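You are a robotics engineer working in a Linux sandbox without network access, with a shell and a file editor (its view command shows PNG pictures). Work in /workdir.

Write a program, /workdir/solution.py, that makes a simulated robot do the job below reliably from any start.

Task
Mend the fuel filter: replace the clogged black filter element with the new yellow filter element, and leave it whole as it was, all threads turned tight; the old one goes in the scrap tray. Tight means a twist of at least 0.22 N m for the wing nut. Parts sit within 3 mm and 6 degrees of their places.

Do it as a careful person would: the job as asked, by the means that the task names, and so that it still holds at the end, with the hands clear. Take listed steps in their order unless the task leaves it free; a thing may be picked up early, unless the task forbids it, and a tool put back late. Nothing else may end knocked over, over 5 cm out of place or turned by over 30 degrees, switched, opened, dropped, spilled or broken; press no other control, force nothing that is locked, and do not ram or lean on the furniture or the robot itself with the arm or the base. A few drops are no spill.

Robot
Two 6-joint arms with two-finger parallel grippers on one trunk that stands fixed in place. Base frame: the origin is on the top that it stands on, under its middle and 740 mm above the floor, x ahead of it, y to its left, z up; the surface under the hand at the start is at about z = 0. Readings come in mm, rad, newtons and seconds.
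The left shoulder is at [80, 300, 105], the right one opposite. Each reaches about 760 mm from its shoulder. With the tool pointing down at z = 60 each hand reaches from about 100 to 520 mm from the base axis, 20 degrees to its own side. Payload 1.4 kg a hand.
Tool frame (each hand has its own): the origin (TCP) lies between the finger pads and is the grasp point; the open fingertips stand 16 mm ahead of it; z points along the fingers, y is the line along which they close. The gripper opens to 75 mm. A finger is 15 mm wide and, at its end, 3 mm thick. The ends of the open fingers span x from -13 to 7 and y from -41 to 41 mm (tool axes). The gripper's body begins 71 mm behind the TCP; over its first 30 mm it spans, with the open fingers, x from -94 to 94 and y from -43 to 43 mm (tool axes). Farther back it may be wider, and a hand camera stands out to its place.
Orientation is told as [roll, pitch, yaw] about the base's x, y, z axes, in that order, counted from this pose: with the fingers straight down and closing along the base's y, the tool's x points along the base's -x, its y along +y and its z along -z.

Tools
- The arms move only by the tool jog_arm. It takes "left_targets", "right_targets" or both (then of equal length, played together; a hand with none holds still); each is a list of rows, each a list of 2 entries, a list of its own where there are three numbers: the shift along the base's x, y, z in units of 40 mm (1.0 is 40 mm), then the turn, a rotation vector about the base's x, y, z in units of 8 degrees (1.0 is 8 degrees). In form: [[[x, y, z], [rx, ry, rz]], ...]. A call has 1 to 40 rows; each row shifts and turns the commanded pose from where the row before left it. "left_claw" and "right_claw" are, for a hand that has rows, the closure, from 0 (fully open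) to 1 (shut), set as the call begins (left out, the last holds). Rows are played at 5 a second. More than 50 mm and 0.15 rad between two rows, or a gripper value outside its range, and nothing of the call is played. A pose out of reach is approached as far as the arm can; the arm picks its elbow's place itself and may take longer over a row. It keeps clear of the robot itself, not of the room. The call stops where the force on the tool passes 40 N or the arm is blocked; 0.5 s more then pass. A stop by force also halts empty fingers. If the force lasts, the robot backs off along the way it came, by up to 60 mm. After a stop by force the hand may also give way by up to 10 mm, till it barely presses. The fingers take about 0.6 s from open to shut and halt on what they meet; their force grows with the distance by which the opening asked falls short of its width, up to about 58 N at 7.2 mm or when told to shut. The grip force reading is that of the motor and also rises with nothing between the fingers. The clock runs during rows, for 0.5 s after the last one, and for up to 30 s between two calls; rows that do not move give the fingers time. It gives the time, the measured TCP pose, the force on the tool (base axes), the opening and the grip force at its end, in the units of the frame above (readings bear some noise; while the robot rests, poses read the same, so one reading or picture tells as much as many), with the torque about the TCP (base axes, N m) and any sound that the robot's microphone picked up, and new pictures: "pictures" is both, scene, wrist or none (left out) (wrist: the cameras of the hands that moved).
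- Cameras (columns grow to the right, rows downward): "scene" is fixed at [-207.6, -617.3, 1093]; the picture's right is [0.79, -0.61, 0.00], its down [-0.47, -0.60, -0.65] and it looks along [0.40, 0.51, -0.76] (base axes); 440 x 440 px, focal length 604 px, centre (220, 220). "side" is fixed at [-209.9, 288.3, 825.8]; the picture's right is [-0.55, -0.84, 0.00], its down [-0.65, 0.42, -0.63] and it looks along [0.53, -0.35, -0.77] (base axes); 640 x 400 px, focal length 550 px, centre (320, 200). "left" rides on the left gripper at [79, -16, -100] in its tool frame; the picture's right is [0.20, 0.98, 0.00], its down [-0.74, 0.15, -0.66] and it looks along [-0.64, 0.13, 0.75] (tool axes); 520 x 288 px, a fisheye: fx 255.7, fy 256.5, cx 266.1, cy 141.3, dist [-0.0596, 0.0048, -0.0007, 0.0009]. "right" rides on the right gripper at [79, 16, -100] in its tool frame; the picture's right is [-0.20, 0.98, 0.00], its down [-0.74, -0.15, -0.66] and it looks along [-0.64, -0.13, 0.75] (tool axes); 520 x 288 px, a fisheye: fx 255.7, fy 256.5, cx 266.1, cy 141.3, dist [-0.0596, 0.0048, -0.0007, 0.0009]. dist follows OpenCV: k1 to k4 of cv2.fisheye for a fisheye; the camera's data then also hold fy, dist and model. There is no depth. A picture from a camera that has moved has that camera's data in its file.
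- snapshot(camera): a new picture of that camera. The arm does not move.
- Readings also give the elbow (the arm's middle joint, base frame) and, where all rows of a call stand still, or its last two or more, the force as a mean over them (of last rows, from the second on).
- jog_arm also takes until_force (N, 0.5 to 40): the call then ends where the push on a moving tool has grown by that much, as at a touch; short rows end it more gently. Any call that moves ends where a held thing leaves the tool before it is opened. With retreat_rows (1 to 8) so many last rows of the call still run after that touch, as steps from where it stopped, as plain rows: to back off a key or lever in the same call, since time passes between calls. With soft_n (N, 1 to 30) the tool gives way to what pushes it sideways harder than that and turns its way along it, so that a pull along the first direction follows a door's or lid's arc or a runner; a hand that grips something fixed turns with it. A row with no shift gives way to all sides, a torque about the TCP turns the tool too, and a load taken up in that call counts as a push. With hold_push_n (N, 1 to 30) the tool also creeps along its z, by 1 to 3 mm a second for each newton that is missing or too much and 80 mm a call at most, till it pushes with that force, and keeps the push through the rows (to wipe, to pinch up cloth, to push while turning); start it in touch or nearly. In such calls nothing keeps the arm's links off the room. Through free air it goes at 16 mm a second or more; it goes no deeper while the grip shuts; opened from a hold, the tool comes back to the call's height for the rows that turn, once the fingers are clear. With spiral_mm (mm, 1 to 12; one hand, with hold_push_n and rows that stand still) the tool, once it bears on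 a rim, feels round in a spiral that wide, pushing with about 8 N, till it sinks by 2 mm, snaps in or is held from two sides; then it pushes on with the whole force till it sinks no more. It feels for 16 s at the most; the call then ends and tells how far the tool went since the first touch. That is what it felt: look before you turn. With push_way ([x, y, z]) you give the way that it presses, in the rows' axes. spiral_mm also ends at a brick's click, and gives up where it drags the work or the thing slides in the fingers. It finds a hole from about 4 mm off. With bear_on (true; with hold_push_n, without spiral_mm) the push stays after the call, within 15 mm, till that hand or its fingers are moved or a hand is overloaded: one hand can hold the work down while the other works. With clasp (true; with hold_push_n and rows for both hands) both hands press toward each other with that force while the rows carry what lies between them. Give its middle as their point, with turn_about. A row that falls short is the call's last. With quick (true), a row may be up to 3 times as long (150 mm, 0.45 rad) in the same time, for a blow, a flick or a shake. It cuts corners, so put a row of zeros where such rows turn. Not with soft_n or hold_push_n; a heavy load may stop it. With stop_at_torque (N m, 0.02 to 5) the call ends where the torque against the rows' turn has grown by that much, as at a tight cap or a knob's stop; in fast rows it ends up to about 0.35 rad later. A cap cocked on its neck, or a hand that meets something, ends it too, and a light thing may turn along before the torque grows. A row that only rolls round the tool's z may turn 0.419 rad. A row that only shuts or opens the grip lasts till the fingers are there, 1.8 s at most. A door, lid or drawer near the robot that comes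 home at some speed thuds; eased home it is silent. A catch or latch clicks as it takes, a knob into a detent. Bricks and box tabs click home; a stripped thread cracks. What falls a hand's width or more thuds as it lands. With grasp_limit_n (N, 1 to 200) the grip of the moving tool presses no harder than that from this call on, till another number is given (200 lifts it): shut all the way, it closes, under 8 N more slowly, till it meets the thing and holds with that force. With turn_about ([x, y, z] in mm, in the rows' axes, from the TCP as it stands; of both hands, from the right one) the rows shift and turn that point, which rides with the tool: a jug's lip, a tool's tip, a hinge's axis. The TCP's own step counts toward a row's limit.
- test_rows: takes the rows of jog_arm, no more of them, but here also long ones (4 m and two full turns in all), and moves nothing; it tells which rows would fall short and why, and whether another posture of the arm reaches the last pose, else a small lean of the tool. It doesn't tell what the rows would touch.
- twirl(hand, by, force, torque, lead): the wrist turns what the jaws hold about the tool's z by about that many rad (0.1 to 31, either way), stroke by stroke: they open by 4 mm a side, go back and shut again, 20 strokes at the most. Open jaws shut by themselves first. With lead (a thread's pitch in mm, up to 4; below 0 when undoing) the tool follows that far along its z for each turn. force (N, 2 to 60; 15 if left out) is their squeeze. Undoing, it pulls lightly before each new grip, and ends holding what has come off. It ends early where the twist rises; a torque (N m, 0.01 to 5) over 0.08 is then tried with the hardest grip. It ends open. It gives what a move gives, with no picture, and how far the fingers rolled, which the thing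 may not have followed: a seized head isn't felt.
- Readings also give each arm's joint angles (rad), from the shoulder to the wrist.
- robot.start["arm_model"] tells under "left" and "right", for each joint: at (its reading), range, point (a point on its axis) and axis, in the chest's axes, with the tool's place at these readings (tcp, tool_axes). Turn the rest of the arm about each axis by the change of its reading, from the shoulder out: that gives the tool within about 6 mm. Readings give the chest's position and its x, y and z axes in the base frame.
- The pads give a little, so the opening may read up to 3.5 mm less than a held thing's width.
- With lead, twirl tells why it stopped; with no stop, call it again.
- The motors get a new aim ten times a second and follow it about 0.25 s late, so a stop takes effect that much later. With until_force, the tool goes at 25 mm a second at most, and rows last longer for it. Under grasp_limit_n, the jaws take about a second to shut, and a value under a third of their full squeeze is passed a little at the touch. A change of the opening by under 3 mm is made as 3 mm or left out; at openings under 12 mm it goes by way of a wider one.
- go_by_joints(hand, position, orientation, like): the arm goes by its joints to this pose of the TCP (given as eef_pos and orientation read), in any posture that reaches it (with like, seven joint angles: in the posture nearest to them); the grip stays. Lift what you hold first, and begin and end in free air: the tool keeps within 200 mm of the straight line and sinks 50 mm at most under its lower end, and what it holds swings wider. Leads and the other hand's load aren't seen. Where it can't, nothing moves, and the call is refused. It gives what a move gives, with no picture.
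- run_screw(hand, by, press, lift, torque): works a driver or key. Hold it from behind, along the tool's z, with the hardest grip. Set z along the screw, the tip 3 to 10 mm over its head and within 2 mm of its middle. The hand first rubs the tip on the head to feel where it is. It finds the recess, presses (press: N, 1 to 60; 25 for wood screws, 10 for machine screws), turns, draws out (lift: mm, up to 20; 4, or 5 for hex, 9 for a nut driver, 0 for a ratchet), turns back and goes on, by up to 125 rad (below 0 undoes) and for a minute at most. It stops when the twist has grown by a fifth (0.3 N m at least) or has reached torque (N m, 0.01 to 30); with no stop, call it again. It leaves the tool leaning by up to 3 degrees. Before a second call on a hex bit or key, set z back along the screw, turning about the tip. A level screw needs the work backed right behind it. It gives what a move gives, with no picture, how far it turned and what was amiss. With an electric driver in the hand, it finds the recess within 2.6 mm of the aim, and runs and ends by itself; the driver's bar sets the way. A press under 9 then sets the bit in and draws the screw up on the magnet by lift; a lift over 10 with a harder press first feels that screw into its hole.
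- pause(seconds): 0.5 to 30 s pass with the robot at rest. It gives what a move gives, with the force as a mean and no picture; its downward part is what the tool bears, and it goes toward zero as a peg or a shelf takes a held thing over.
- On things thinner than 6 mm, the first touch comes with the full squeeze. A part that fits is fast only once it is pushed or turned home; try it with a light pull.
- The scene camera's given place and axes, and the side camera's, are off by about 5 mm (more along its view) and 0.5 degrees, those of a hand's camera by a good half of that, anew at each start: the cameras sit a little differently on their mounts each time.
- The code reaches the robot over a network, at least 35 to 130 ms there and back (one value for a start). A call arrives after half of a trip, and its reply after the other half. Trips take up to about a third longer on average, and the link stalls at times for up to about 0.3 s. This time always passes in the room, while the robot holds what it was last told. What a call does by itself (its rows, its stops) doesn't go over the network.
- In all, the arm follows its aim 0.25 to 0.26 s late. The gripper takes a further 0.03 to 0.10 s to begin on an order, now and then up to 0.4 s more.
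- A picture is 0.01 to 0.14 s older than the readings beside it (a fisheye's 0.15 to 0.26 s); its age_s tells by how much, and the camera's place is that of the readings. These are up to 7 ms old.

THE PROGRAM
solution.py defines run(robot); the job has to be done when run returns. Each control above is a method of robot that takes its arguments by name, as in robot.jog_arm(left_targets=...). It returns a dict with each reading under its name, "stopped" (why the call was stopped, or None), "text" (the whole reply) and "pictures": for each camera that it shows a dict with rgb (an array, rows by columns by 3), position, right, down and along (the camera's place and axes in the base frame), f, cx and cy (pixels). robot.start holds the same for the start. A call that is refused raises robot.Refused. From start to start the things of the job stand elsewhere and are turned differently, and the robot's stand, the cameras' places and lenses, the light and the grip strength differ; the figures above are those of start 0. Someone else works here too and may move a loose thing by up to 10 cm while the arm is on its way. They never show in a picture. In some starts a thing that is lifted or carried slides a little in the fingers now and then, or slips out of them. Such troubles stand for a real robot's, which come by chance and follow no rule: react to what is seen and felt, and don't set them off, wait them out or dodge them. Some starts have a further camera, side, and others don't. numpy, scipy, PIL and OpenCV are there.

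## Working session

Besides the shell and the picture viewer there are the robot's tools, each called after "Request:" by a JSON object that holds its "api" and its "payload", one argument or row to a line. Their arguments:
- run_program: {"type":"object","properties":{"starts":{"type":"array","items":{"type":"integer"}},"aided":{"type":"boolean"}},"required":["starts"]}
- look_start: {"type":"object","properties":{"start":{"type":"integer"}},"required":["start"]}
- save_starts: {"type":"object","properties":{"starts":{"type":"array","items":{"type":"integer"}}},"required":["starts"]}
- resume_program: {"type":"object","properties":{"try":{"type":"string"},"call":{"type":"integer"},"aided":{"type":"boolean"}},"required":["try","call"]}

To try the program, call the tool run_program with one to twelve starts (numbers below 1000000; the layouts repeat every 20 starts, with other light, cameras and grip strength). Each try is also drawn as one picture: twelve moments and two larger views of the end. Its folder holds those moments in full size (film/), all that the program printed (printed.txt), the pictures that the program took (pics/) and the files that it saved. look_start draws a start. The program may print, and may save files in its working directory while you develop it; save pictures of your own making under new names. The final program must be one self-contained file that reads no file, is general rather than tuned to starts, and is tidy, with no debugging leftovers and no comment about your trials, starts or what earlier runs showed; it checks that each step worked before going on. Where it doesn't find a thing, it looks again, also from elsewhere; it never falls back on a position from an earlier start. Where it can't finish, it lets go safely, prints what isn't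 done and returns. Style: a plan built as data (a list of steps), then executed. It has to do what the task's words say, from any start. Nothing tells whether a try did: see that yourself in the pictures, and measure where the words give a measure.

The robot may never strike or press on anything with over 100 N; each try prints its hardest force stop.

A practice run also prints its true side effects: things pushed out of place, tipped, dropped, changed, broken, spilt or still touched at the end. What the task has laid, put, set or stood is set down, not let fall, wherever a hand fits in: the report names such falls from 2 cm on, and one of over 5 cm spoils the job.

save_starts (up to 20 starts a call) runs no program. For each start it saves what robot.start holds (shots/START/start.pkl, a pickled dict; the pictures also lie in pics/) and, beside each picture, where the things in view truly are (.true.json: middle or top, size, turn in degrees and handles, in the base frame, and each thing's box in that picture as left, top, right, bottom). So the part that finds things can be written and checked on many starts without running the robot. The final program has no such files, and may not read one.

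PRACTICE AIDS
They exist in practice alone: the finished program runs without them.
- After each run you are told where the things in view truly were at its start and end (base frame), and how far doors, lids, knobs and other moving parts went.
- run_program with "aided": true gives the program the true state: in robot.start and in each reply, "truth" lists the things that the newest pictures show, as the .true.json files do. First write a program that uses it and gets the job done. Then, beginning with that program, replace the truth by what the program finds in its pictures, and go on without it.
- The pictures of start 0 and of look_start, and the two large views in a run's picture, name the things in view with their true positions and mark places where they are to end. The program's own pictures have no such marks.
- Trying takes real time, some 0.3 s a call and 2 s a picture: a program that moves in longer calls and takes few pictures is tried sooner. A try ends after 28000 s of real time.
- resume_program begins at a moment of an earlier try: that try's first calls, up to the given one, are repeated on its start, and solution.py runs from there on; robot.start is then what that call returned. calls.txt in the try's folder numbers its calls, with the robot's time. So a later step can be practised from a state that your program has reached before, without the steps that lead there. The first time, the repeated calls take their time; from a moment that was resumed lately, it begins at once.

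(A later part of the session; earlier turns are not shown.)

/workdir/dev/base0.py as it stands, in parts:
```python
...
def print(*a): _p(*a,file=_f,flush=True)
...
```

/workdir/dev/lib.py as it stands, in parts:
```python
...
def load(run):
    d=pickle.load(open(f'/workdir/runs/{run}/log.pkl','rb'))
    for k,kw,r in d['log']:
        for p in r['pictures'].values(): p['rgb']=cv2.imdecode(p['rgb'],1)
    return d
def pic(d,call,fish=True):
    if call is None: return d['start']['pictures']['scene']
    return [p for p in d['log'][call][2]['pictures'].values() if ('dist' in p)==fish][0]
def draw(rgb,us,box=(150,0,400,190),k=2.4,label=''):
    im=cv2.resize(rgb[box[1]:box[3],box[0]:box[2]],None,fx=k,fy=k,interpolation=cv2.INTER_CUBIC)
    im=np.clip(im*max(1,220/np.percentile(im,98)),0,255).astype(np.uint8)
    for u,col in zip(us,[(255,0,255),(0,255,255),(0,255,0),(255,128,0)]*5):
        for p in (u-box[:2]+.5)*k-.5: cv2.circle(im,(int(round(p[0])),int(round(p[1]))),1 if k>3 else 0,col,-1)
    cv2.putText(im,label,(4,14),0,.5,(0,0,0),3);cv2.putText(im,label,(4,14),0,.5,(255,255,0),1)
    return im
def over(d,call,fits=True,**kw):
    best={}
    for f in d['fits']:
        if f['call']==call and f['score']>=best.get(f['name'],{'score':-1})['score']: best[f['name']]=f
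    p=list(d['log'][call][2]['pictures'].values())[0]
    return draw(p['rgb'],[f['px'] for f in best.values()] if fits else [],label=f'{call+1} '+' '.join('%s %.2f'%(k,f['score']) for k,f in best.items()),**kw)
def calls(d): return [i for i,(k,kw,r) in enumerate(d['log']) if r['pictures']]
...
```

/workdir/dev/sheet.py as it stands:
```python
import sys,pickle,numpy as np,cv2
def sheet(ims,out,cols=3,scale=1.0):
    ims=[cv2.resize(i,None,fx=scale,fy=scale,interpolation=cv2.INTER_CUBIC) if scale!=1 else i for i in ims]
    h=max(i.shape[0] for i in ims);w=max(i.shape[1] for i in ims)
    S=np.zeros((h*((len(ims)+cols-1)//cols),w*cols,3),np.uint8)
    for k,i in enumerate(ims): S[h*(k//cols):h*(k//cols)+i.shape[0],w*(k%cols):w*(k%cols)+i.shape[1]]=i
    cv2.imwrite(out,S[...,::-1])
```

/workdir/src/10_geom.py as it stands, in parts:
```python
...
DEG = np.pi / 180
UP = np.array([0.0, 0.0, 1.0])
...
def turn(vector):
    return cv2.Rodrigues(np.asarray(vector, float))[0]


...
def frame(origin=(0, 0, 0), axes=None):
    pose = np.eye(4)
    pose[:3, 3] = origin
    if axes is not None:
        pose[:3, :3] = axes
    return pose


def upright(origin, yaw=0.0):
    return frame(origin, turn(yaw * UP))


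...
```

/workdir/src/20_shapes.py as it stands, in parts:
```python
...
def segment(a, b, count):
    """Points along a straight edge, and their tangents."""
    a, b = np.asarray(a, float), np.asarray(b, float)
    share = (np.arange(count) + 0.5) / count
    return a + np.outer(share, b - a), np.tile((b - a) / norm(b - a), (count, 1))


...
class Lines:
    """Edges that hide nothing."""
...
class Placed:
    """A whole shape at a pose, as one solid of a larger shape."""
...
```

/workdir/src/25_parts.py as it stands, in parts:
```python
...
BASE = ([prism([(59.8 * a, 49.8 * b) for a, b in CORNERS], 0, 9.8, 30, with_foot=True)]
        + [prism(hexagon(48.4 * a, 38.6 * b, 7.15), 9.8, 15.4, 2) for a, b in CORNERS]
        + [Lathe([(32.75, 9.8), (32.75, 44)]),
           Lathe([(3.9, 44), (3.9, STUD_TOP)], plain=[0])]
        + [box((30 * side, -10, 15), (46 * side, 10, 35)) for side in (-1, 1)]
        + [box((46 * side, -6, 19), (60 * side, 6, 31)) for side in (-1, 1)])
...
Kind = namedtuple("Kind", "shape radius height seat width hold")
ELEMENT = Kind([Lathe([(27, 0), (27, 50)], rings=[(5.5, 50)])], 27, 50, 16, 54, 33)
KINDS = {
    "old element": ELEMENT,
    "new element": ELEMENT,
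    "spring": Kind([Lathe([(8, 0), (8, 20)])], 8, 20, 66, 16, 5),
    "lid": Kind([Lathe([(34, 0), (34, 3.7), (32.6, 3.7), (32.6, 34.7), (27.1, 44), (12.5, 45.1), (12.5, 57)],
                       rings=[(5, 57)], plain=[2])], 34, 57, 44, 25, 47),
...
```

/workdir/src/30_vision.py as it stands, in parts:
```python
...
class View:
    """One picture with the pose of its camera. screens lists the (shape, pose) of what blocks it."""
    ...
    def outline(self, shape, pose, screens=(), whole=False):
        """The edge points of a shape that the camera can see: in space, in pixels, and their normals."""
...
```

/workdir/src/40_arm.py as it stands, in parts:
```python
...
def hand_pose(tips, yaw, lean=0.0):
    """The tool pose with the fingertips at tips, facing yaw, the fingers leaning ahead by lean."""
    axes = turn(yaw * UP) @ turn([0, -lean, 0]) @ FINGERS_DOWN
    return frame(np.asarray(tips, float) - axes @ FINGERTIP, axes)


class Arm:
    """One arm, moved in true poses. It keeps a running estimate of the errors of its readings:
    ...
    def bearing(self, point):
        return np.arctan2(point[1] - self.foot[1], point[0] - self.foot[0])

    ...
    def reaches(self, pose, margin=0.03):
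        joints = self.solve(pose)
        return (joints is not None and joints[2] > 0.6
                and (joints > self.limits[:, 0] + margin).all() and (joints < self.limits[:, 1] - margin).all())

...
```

View /tmp/a.png

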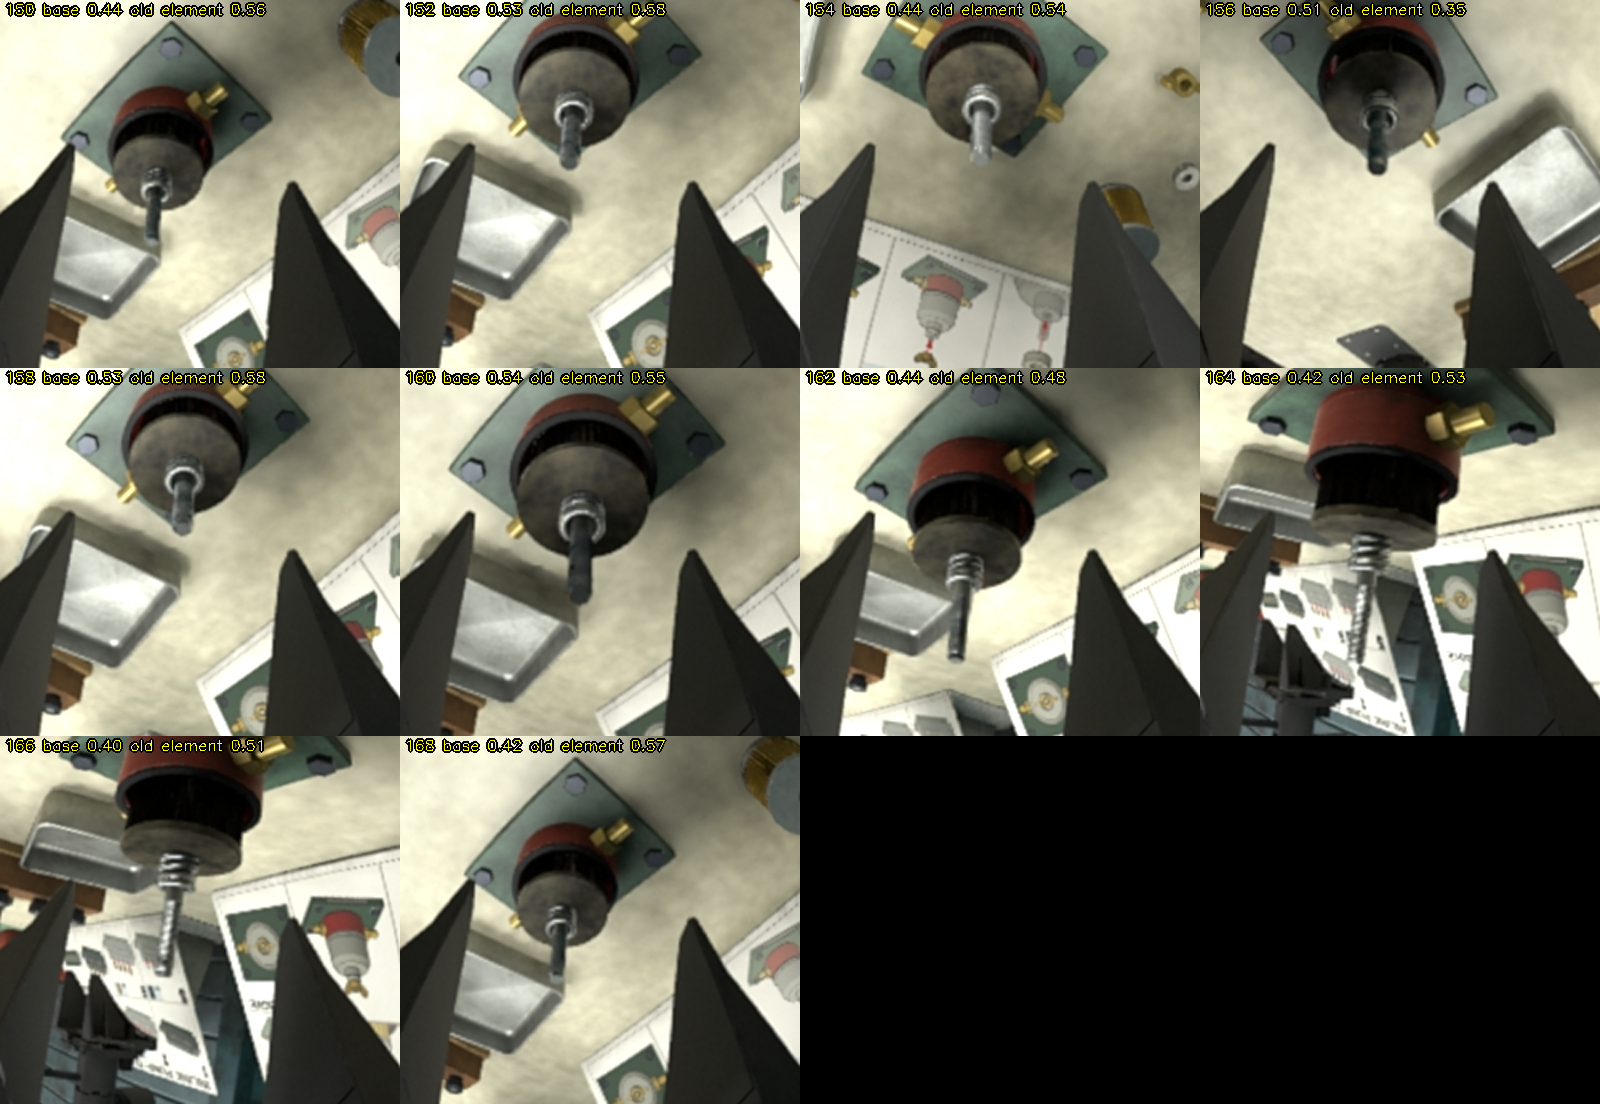

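```bash
cd /workdir && sed -i 's/rings=\[(5.5, 50)\])\], 27, 50, 16, 54, 33)/rings=[(5.5, 50)])], 27, 50, 18, 54, 33)/; s/"spring": Kind(\[Lathe(\[(8, 0), (8, 20)\])\], 8, 20, 66, 16, 5)/"spring": Kind([Lathe([(8.5, 0), (8.5, 16)])], 9, 16, 68, 18, 4)/' src/25_parts.py && cat > dev/t6.py <<'E'
exec(open('/workdir/dev/lib.py').read())
d=load('006_start0')
F=upright([248,41,0],-87*DEG)
ims=[]
for c in (151,153,159,161,163,165):
    f=[f for f in d['fits'] if f['call']==c and f['name']!='base'][0]
    v=View(pic(d,c),f['cam'])
    W=BASE+[Placed(KINDS[k].shape,frame(KINDS[k].seat*UP)) for k in ('old element','spring')]
    px=v.outline(W,F)[1]
    ims.append(draw(pic(d,c)['rgb'],[px],box=(205,0,315,190 if c>158 else 110),k=4.5))
sheet(ims[2:],'/tmp/a.png',4,1)
cs=calls(d)
sheet([over(d,c,fits=False,box=(170,0,370,200),k=1.6) for c in cs if 83<=c<148],'/tmp/b.png',6,1)
E
python3 dev/t6.py
```

```text
(no output)
```

View /tmp/a.png

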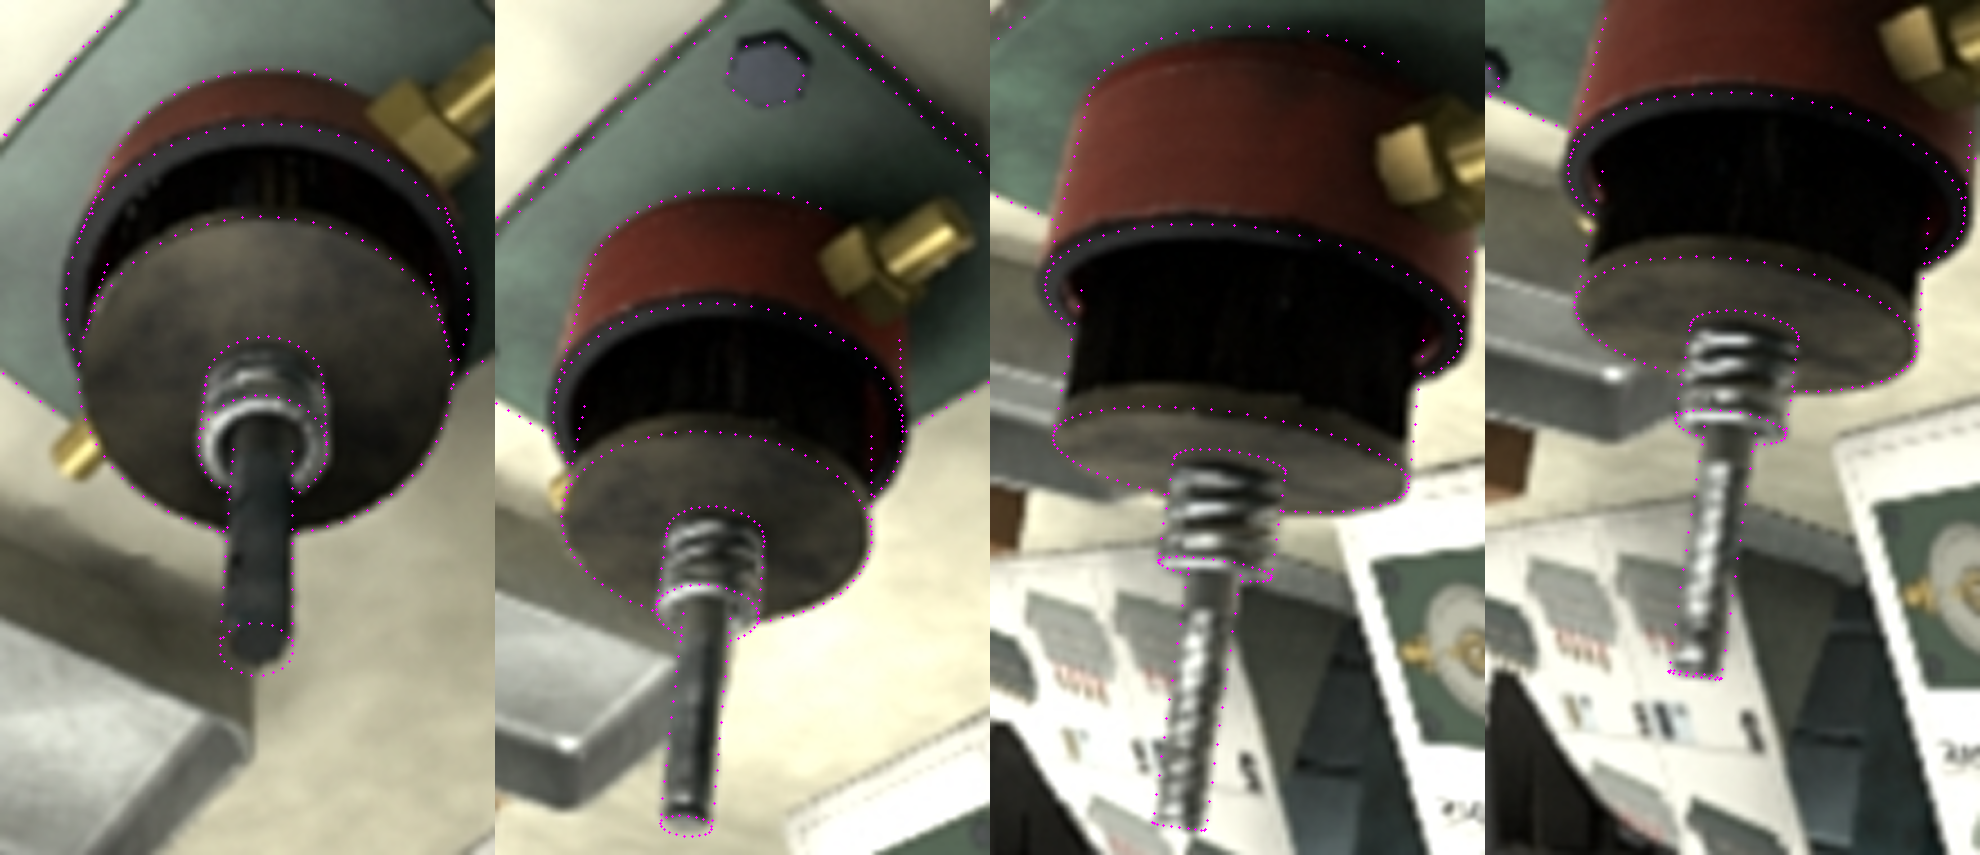

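View /tmp/b.png

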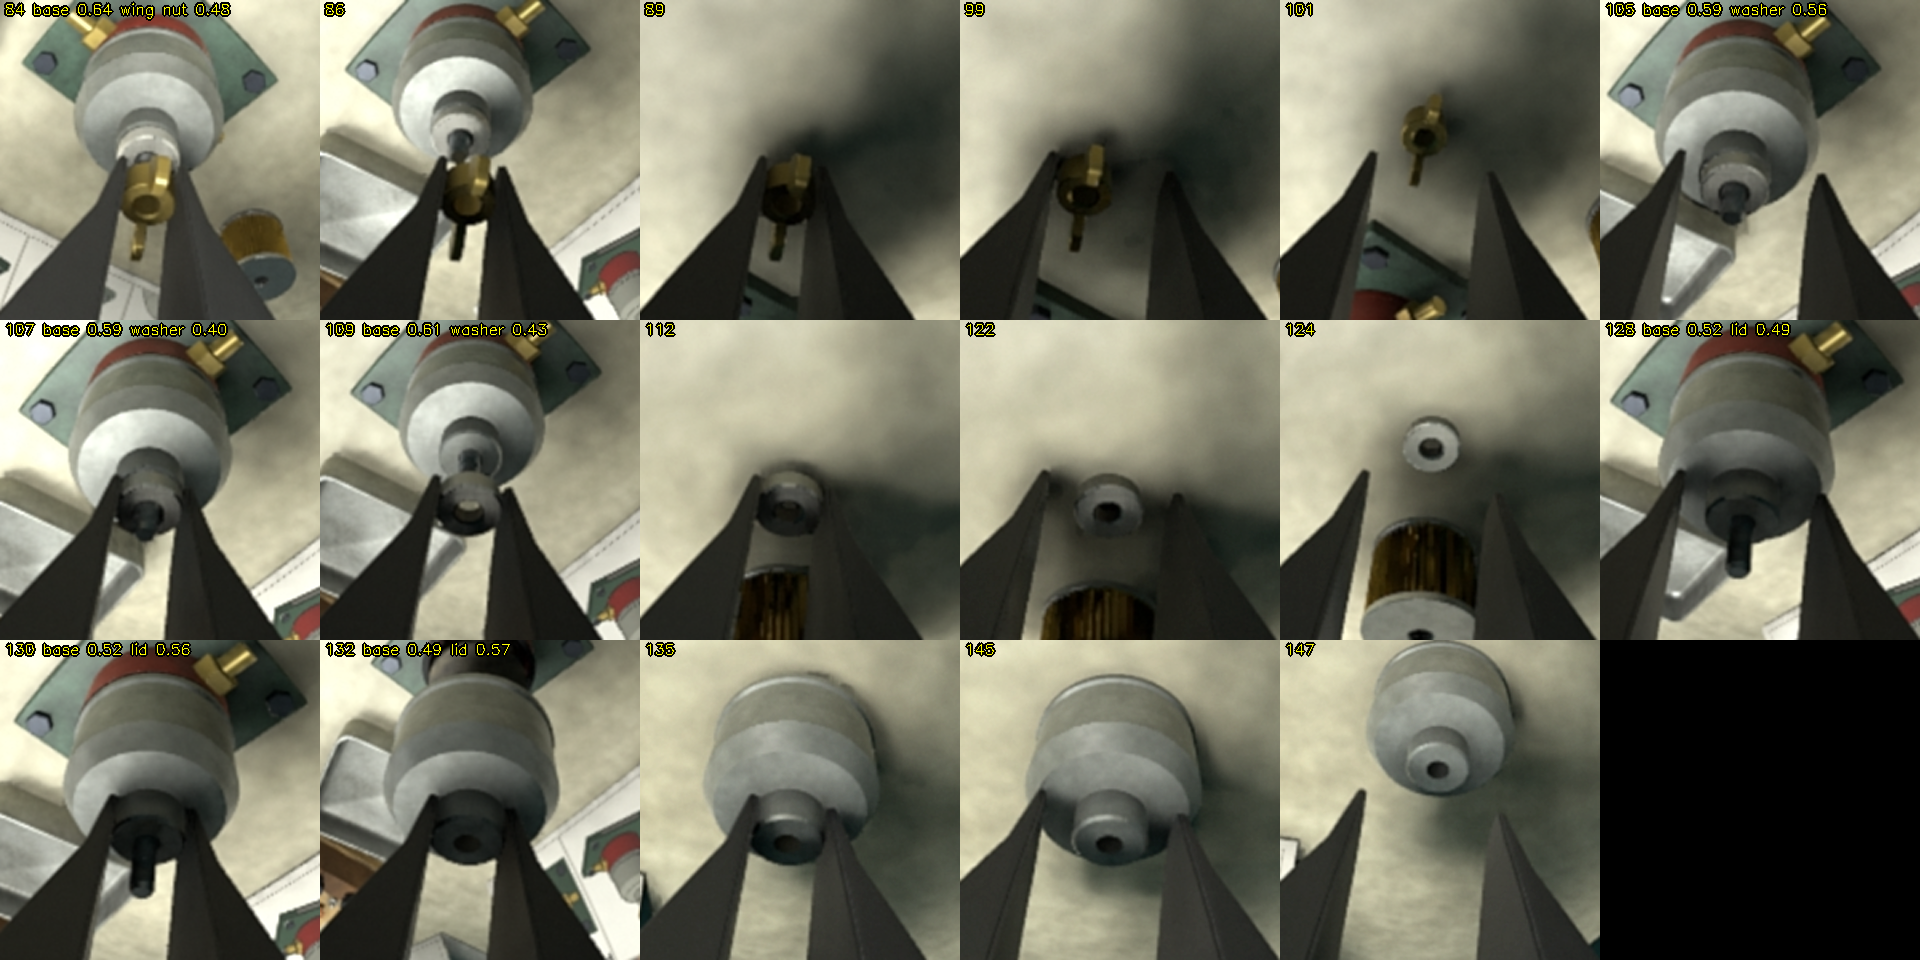

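```bash
cd /workdir && cat > dev/t7.py <<'E'
exec(open('/workdir/dev/lib.py').read())
import json
class R: pass
names=set()
def truth(n):
    T={}
    for f in glob.glob(f'shots/{n}/pics/*.true.json'):
        j=json.load(open(f))
        for t in (j if isinstance(j,list) else j['things']): T[t['name']]=t
    return T
def ml(a,p):
    for l in np.arange(0,1.0,.05):
        if a.reaches(hand_pose(p,a.bearing(p),l)): return '%.2f'%l
    return ' -- '
for n in range(20):
    r=R();r.start=pickle.load(open(f'shots/{n}/start.pkl','rb'));T=truth(n);names|=set(T)
    A=[Arm(r,s) for s in ('left','right')]
    c=T['filter lid']['centre'];e=T['yellow filter element']['centre'];t=T.get('scrap tray',{}).get('centre',[240,-230]);L=T.get('fuel filter leaflet')
    print(n,'stud',[ml(a,[*c[:2],157]) for a in A],'nut',[ml(a,[*c[:2],128]) for a in A],'el',[ml(a,[*e[:2],70]) for a in A],'tray',[ml(a,[*t[:2],70]) for a in A],'fy',T['filter lid']['yaw'],L and (L['centre'],L['size'],L['yaw'],L['tilt']))
print(names)
print(truth(2))
E
python3 dev/t7.py | sed "s/'//g" | cut -c1-1800
```

```text
0 stud [0.10, 0.20] nut [0.00, 0.10] el [0.00, 0.45] tray [0.50, 0.00] fy -87.0 None
1 stud [0.15, 0.20] nut [0.05, 0.15] el [0.00, 0.15] tray [0.50, 0.00] fy -93.0 None
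2 stud [0.15, 0.10] nut [0.10, 0.00] el [0.00, 0.05] tray [0.50, 0.00] fy -86.0 None
3 stud [0.10, 0.20] nut [0.00, 0.15] el [0.10, 0.10] tray [0.50, 0.00] fy -92.0 None
4 stud [0.25, 0.05] nut [0.20, 0.00] el [0.00, 0.00] tray [0.55, 0.00] fy -83.0 None
5 stud [0.15, 0.20] nut [0.05, 0.10] el [0.00, 0.00] tray [0.50, 0.00] fy -89.0 None
6 stud [0.10, 0.15] nut [0.00, 0.10] el [0.00, 0.05] tray [0.50, 0.00] fy -84.0 None
7 stud [0.05, 0.45] nut [0.00, 0.35] el [0.00, 0.90] tray [0.50, 0.00] fy -95.0 ([575.0, 220.0, 133.0], [420.0, 193.0, 265.0], -105.0, 0)
8 stud [0.15, 0.20] nut [0.05, 0.10] el [0.00, 0.35] tray [0.50, 0.00] fy -97.0 None
9 stud [0.10, 0.20] nut [0.00, 0.10] el [0.00, 0.00] tray [0.50, 0.00] fy -95.0 None
10 stud [0.10, 0.15] nut [0.00, 0.05] el [0.00, 0.15] tray [0.50, 0.00] fy -90.0 None
11 stud [0.25, 0.10] nut [0.15, 0.00] el [0.00, 0.35] tray [0.60, 0.00] fy -88.0 None
12 stud [0.25, 0.10] nut [0.20, 0.00] el [0.00, 0.05] tray [0.60, 0.00] fy -85.0 None
13 stud [0.20, 0.10] nut [0.10, 0.00] el [0.00, 0.00] tray [0.50, 0.00] fy -94.0 None
14 stud [0.25, 0.05] nut [0.20, 0.00] el [0.00, 0.05] tray [0.50, 0.00] fy -85.0 None
15 stud [0.15, 0.10] nut [0.05, 0.05] el [0.00, 0.00] tray [0.30, 0.00] fy -92.0 None
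16 stud [0.10, 0.15] nut [0.00, 0.05] el [0.00, 0.10] tray [0.50, 0.00] fy -93.0 None
17 stud [0.15, 0.10] nut [0.05, 0.00] el [0.00, 0.25] tray [0.30, 0.00] fy -96.0 None
18 stud [0.15, 0.15] nut [0.05, 0.10] el [0.00, 0.30] tray [0.50, 0.00] fy -92.0 None
19 stud [0.10, 0.20] nut [0.00, 0.10] el [0.00, 0.00] tray [0.50, 0.00] fy -85.0 None
{scrap tray, filter lid, wing nut, delivery valve, parts board, valve spring, yellow filter element, pump barrel, copper washer, scrap, nylon sealing washer, fuel filter leaflet}
{yellow filter element: {name: yellow filter element, centre: [165.0, 116.0, 25.0], size: [54.0, 54.0, 50.0], yaw: 23.0, tilt: 0, foot_top_z: [0.0, 50.0]}, filter lid: {name: filter lid, centre: [248.0, -26.0, 73.0], size: [68.0, 68.0, 57.0], yaw: -86.0, tilt: 0, foot_top_z: [44.0, 101.0]}, nylon sealing washer: {name: nylon sealing washer, centre: [248.0, -26.0, 105.0], size: [23.0, 22.0, 8.0], yaw: -86.0, tilt: 0, foot_top_z: [101.0, 109.0]}, wing nut: {name: wing nut, centre: [248.0, -26.0, 120.0], size: [41.0, 18.0, 21.0], yaw: -86.0, tilt: 0, foot_top_z: [109.0, 130.0]}, scrap: {name: scrap, top: [231.0, -180.0, 4.0], size: [114.0, 114.0], yaw: -74.0}, pump barrel: {name: pump barrel, centre: [255.0, -293.0, 36.0], size: [22.0, 22.0, 47.0], yaw: -86.0, tilt: 0, foot_top_z: [12.0, 59.0]}, delivery valve: {name: delivery valve, centre: [259.0, -349.0, 23.0], size: [22.0, 22.0, 22.0], yaw: -86.0, tilt: 0, foot_top_z: [12.0, 34.0]}, copper washer: {name: copper washer, centre: [263.0, -401.0, 21.0], size: [22.0, 21.0, 2.0], yaw: -86.0, tilt: 0, foot_top_z: [20.0, 22.0]}, parts board: {name: parts board, centre: [283.0, -369.0, 22.0], size: [200.0, 190.0, 44.0], yaw: -86.0, tilt: 0, foot_top_z: [0.0, 44.0]}, valve spring: {name: valve spring, centre: [356.0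, -444.0, 22.0], size: [12.0, 12.0, 19.0], yaw: -86.0, tilt: 0, foot_top_z: [12.0, 31.0]}}
```

```bash
cd /workdir && cat > /tmp/s.py <<'E'
exec(open('/workdir/dev/lib.py').read())
ims=[]
for n in range(20):
    s=pickle.load(open(f'shots/{n}/start.pkl','rb'));im=s['pictures']['scene']['rgb'][40:400,30:410].copy();cv2.putText(im,f"{n} {'S' if 'side' in s['pictures'] else ''}",(4,16),0,.6,(255,255,0),2);ims.append(im)
sheet(ims,'/tmp/a.png',5,1)
E
python3 /tmp/s.py
```

```text
(no output)
```

View /tmp/a.png

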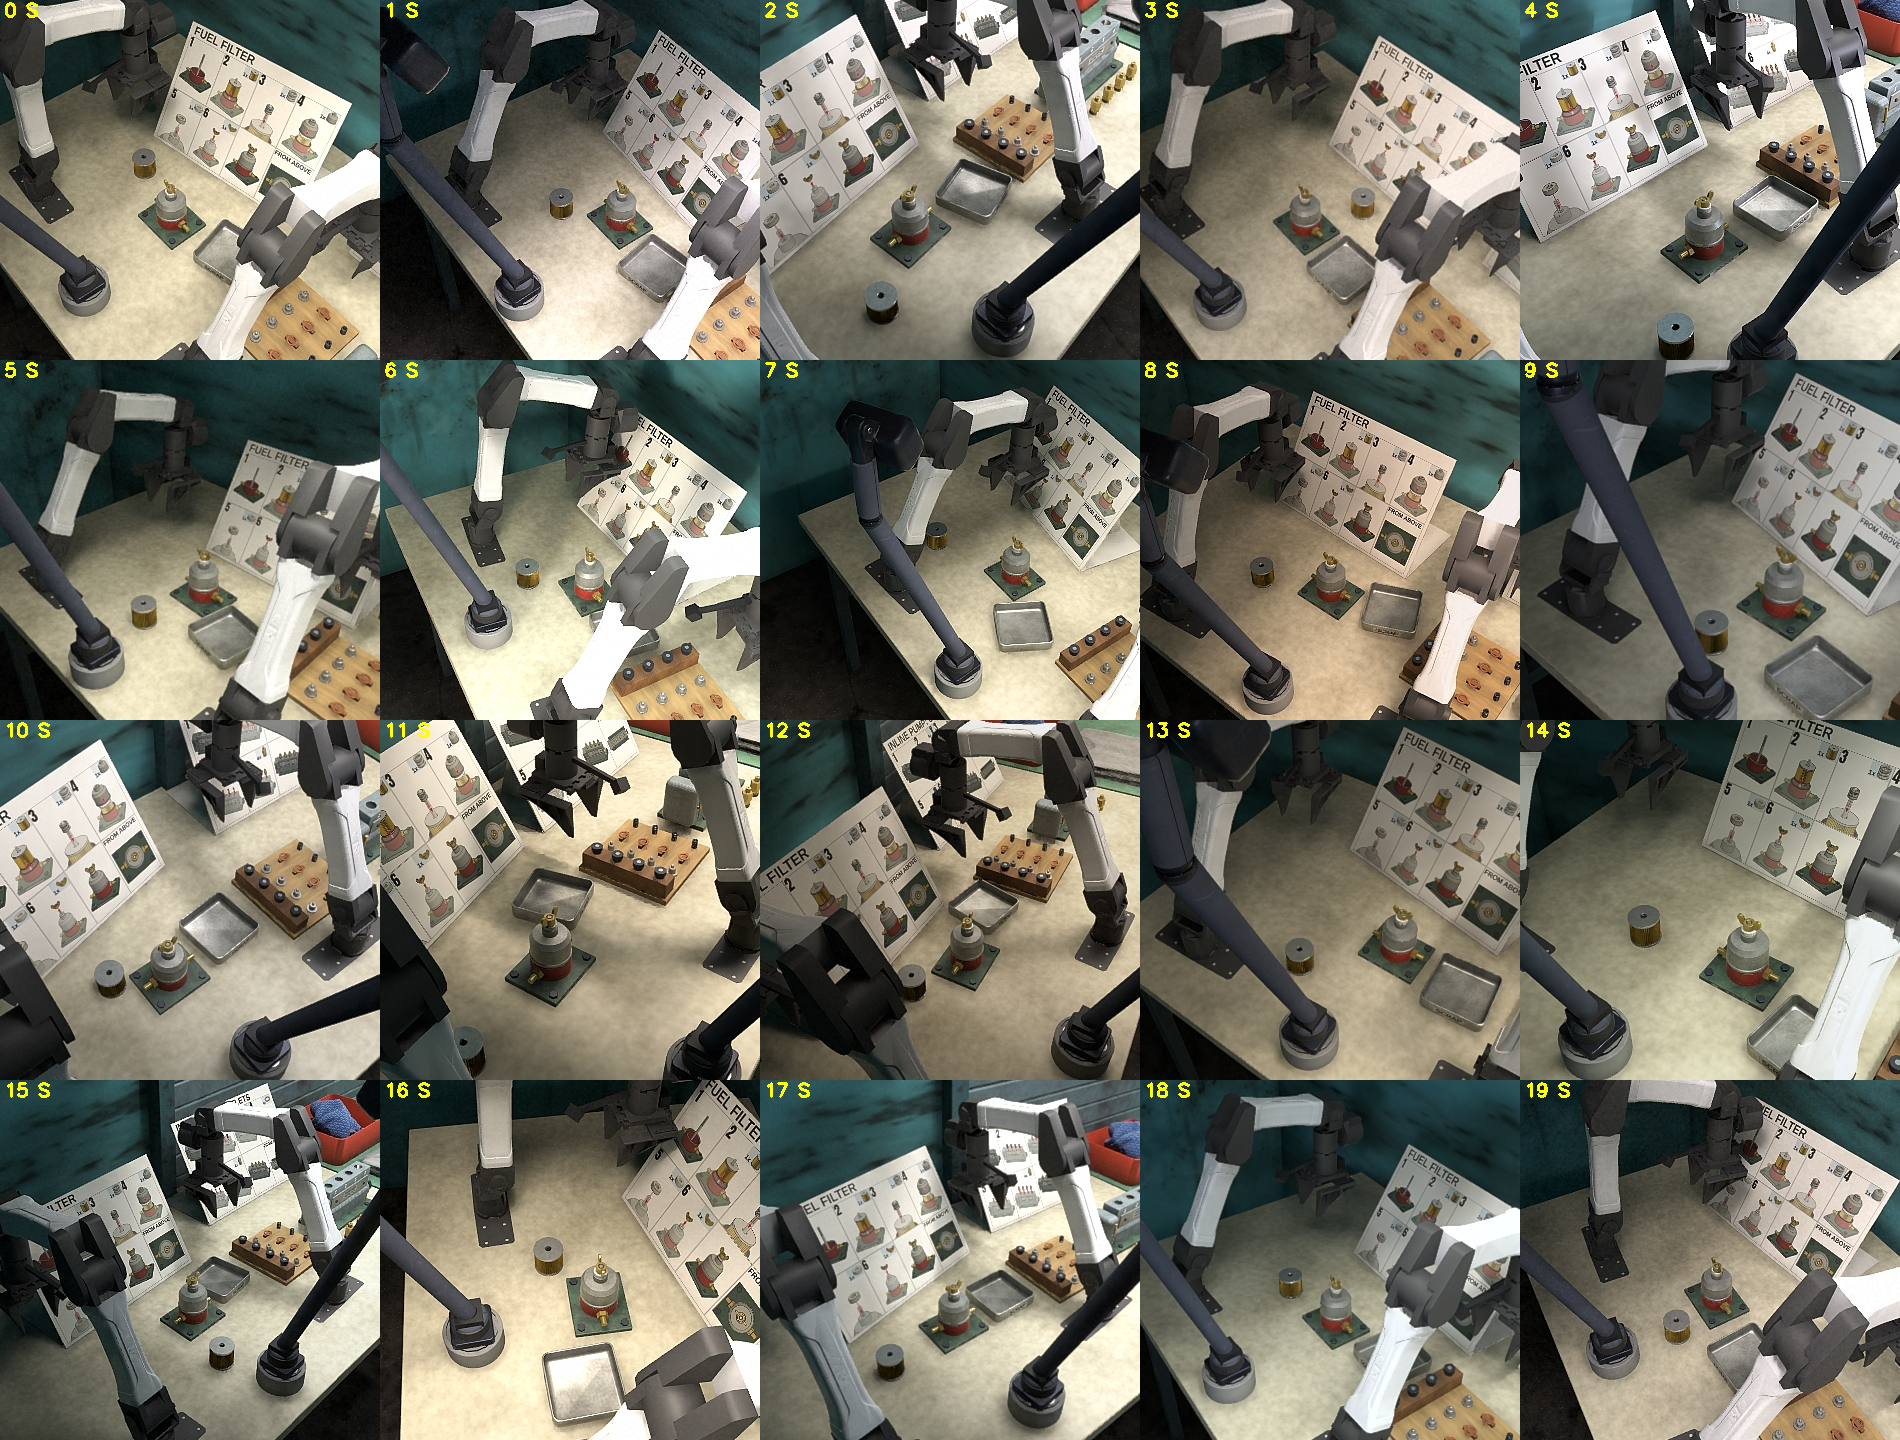

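```bash
cd /workdir && grep -h -o '"name": "scrap tray"[^}]*' shots/*/pics/*.true.json | head -3; python3 - <<'E'
exec(open('/workdir/dev/lib.py').read())
import json
for f in glob.glob('shots/*/pics/*.true.json'):
    j=json.load(open(f))
    for t in (j if isinstance(j,list) else j['things']):
        if t['name']=='scrap tray': print(f,t)
d=load('006_start0');T={}
for k,kw,r in d['log']: T.update({t['name']:t for t in r.get('truth',[])})
for k in T:
    if 'scrap' in k or 'leaf' in k: print(T[k])
print(list(T))
t=T['scrap'];P=upright([*t['top'][:2],0],t['yaw']*DEG)
def sq(h,z): return [segment(turn(k*np.pi/2*UP)@[h,-45,z],turn(k*np.pi/2*UP)@[h,45,z],8) for k in range(4)]
ims=[]
for c in (149,155,159,165):
    f=[f for f in d['fits'] if f['call']==c and f['name']!='base'][0]
    v=View(pic(d,c),f['cam']);us=[v.outline([Lines(sq(*a))],P)[1] for a in ((60,30),(57,30),(60,0),(57,4))]
    m=us[0].mean(0).astype(int)
    ims.append(draw(pic(d,c)['rgb'],us,box=(m[0]-65,m[1]-60,m[0]+65,m[1]+55),k=4))
sheet(ims,'/tmp/a.png',2,1)
E
```

```text
"name": "scrap tray", "centre": [382.0, -183.0, 15.0], "size": [120.0, 120.0, 30.0], "yaw": -76.0, "tilt": 0, "foot_top_z": [0.0, 30.0]
"name": "scrap tray", "centre": [382.0, -183.0, 15.0], "size": [120.0, 120.0, 30.0], "yaw": -76.0, "tilt": 0, "foot_top_z": [0.0, 30.0], "box": [301, -72, 473, 113]
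"name": "scrap tray", "centre": [382.0, -183.0, 15.0], "size": [120.0, 120.0, 30.0], "yaw": -76.0, "tilt": 0, "foot_top_z": [0.0, 30.0], "box": [161, 188, 244, 251]
shots/17/pics/000_side.true.json {'name': 'scrap tray', 'centre': [240.0, -164.0, 15.0], 'size': [120.0, 120.0, 30.0], 'yaw': -95.0, 'tilt': 0, 'foot_top_z': [0.0, 30.0], 'box': [310, 299, 408, 372]}
shots/17/pics/000_scene.true.json {'name': 'scrap tray', 'centre': [240.0, -164.0, 15.0], 'size': [120.0, 120.0, 30.0], 'yaw': -95.0, 'tilt': 0, 'foot_top_z': [0.0, 30.0], 'box': [235, 230, 305, 283]}
shots/17/pics/000_right.true.json {'name': 'scrap tray', 'centre': [240.0, -164.0, 15.0], 'size': [120.0, 120.0, 30.0], 'yaw': -95.0, 'tilt': 0, 'foot_top_z': [0.0, 30.0], 'box': [299, -129, 481, -7]}
shots/17/pics/000_left.true.json {'name': 'scrap tray', 'centre': [240.0, -164.0, 15.0], 'size': [120.0, 120.0, 30.0], 'yaw': -95.0, 'tilt': 0, 'foot_top_z': [0.0, 30.0]}
shots/11/pics/000_side.true.json {'name': 'scrap tray', 'centre': [382.0, -183.0, 15.0], 'size': [120.0, 120.0, 30.0], 'yaw': -76.0, 'tilt': 0, 'foot_top_z': [0.0, 30.0], 'box': [405, 298, 488, 367]}
shots/11/pics/000_scene.true.json {'name': 'scrap tray', 'centre': [382.0, -183.0, 15.0], 'size': [120.0, 120.0, 30.0], 'yaw': -76.0, 'tilt': 0, 'foot_top_z': [0.0, 30.0], 'box': [161, 188, 244, 251]}
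shots/11/pics/000_right.true.json {'name': 'scrap tray', 'centre': [382.0, -183.0, 15.0], 'size': [120.0, 120.0, 30.0], 'yaw': -76.0, 'tilt': 0, 'foot_top_z': [0.0, 30.0], 'box': [301, -72, 473, 113]}
shots/11/pics/000_left.true.json {'name': 'scrap tray', 'centre': [382.0, -183.0, 15.0], 'size': [120.0, 120.0, 30.0], 'yaw': -76.0, 'tilt': 0, 'foot_top_z': [0.0, 30.0]}
shots/15/pics/000_side.true.json {'name': 'scrap tray', 'centre': [296.0, -150.0, 15.0], 'size': [120.0, 120.0, 30.0], 'yaw': -85.0, 'tilt': 0, 'foot_top_z': [0.0, 30.0], 'box': [381, 269, 423, 315]}
shots/15/pics/000_scene.true.json {'name': 'scrap tray', 'centre': [296.0, -150.0, 15.0], 'size': [120.0, 120.0, 30.0], 'yaw': -85.0, 'tilt': 0, 'foot_top_z': [0.0, 30.0], 'box': [216, 216, 280, 264]}
shots/15/pics/000_right.true.json {'name': 'scrap tray', 'centre': [296.0, -150.0, 15.0], 'size': [120.0, 120.0, 30.0], 'yaw': -85.0, 'tilt': 0, 'foot_top_z': [0.0, 30.0], 'box': [319, -126, 520, 51]}
shots/15/pics/000_left.true.json {'name': 'scrap tray', 'centre': [296.0, -150.0, 15.0], 'size': [120.0, 120.0, 30.0], 'yaw': -85.0, 'tilt': 0, 'foot_top_z': [0.0, 30.0]}
shots/12/pics/000_side.true.json {'name': 'scrap tray', 'centre': [323.0, -223.0, 15.0], 'size': [120.0, 120.0, 30.0], 'yaw': -98.0, 'tilt': 0, 'foot_top_z': [0.0, 30.0], 'box': [399, 172, 474, 246]}
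shots/12/pics/000_scene.true.json {'name': 'scrap tray', 'centre': [323.0, -223.0, 15.0], 'size': [120.0, 120.0, 30.0], 'yaw': -98.0, 'tilt': 0, 'foot_top_z': [0.0, 30.0], 'box': [218, 199, 289, 255]}
shots/12/pics/000_right.true.json {'name': 'scrap tray', 'centre': [323.0, -223.0, 15.0], 'size': [120.0, 120.0, 30.0], 'yaw': -98.0, 'tilt': 0, 'foot_top_z': [0.0, 30.0], 'box': [256, -116, 464, 56]}
shots/12/pics/000_left.true.json {'name': 'scrap tray', 'centre': [323.0, -223.0, 15.0], 'size': [120.0, 120.0, 30.0], 'yaw': -98.0, 'tilt': 0, 'foot_top_z': [0.0, 30.0]}
shots/4/pics/000_side.true.json {'name': 'scrap tray', 'centre': [244.0, -248.0, 15.0], 'size': [120.0, 120.0, 30.0], 'yaw': -81.0, 'tilt': 0, 'foot_top_z': [0.0, 30.0], 'box': [222, 172, 298, 234]}
shots/4/pics/000_scene.true.json {'name': 'scrap tray', 'centre': [244.0, -248.0, 15.0], 'size': [120.0, 120.0, 30.0], 'yaw': -81.0, 'tilt': 0, 'foot_top_z': [0.0, 30.0], 'box': [243, 215, 329, 282]}
shots/4/pics/000_right.true.json {'name': 'scrap tray', 'centre': [244.0, -248.0, 15.0], 'size': [120.0, 120.0, 30.0], 'yaw': -81.0, 'tilt': 0, 'foot_top_z': [0.0, 30.0], 'box': [127, -122, 390, -9]}
shots/4/pics/000_left.true.json {'name': 'scrap tray', 'centre': [244.0, -248.0, 15.0], 'size': [120.0, 120.0, 30.0], 'yaw': -81.0, 'tilt': 0, 'foot_top_z': [0.0, 30.0]}
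{'name': 'scrap', 'top': [290.0, -111.0, 4.0], 'size': [114.0, 114.0], 'yaw': -75.0}
['yellow filter element', 'filter lid', 'nylon sealing washer', 'wing nut', 'scrap', 'delivery valve', 'copper washer', 'pump barrel', 'valve spring', 'parts board', 'clogged black filter element', 'element spring']
```

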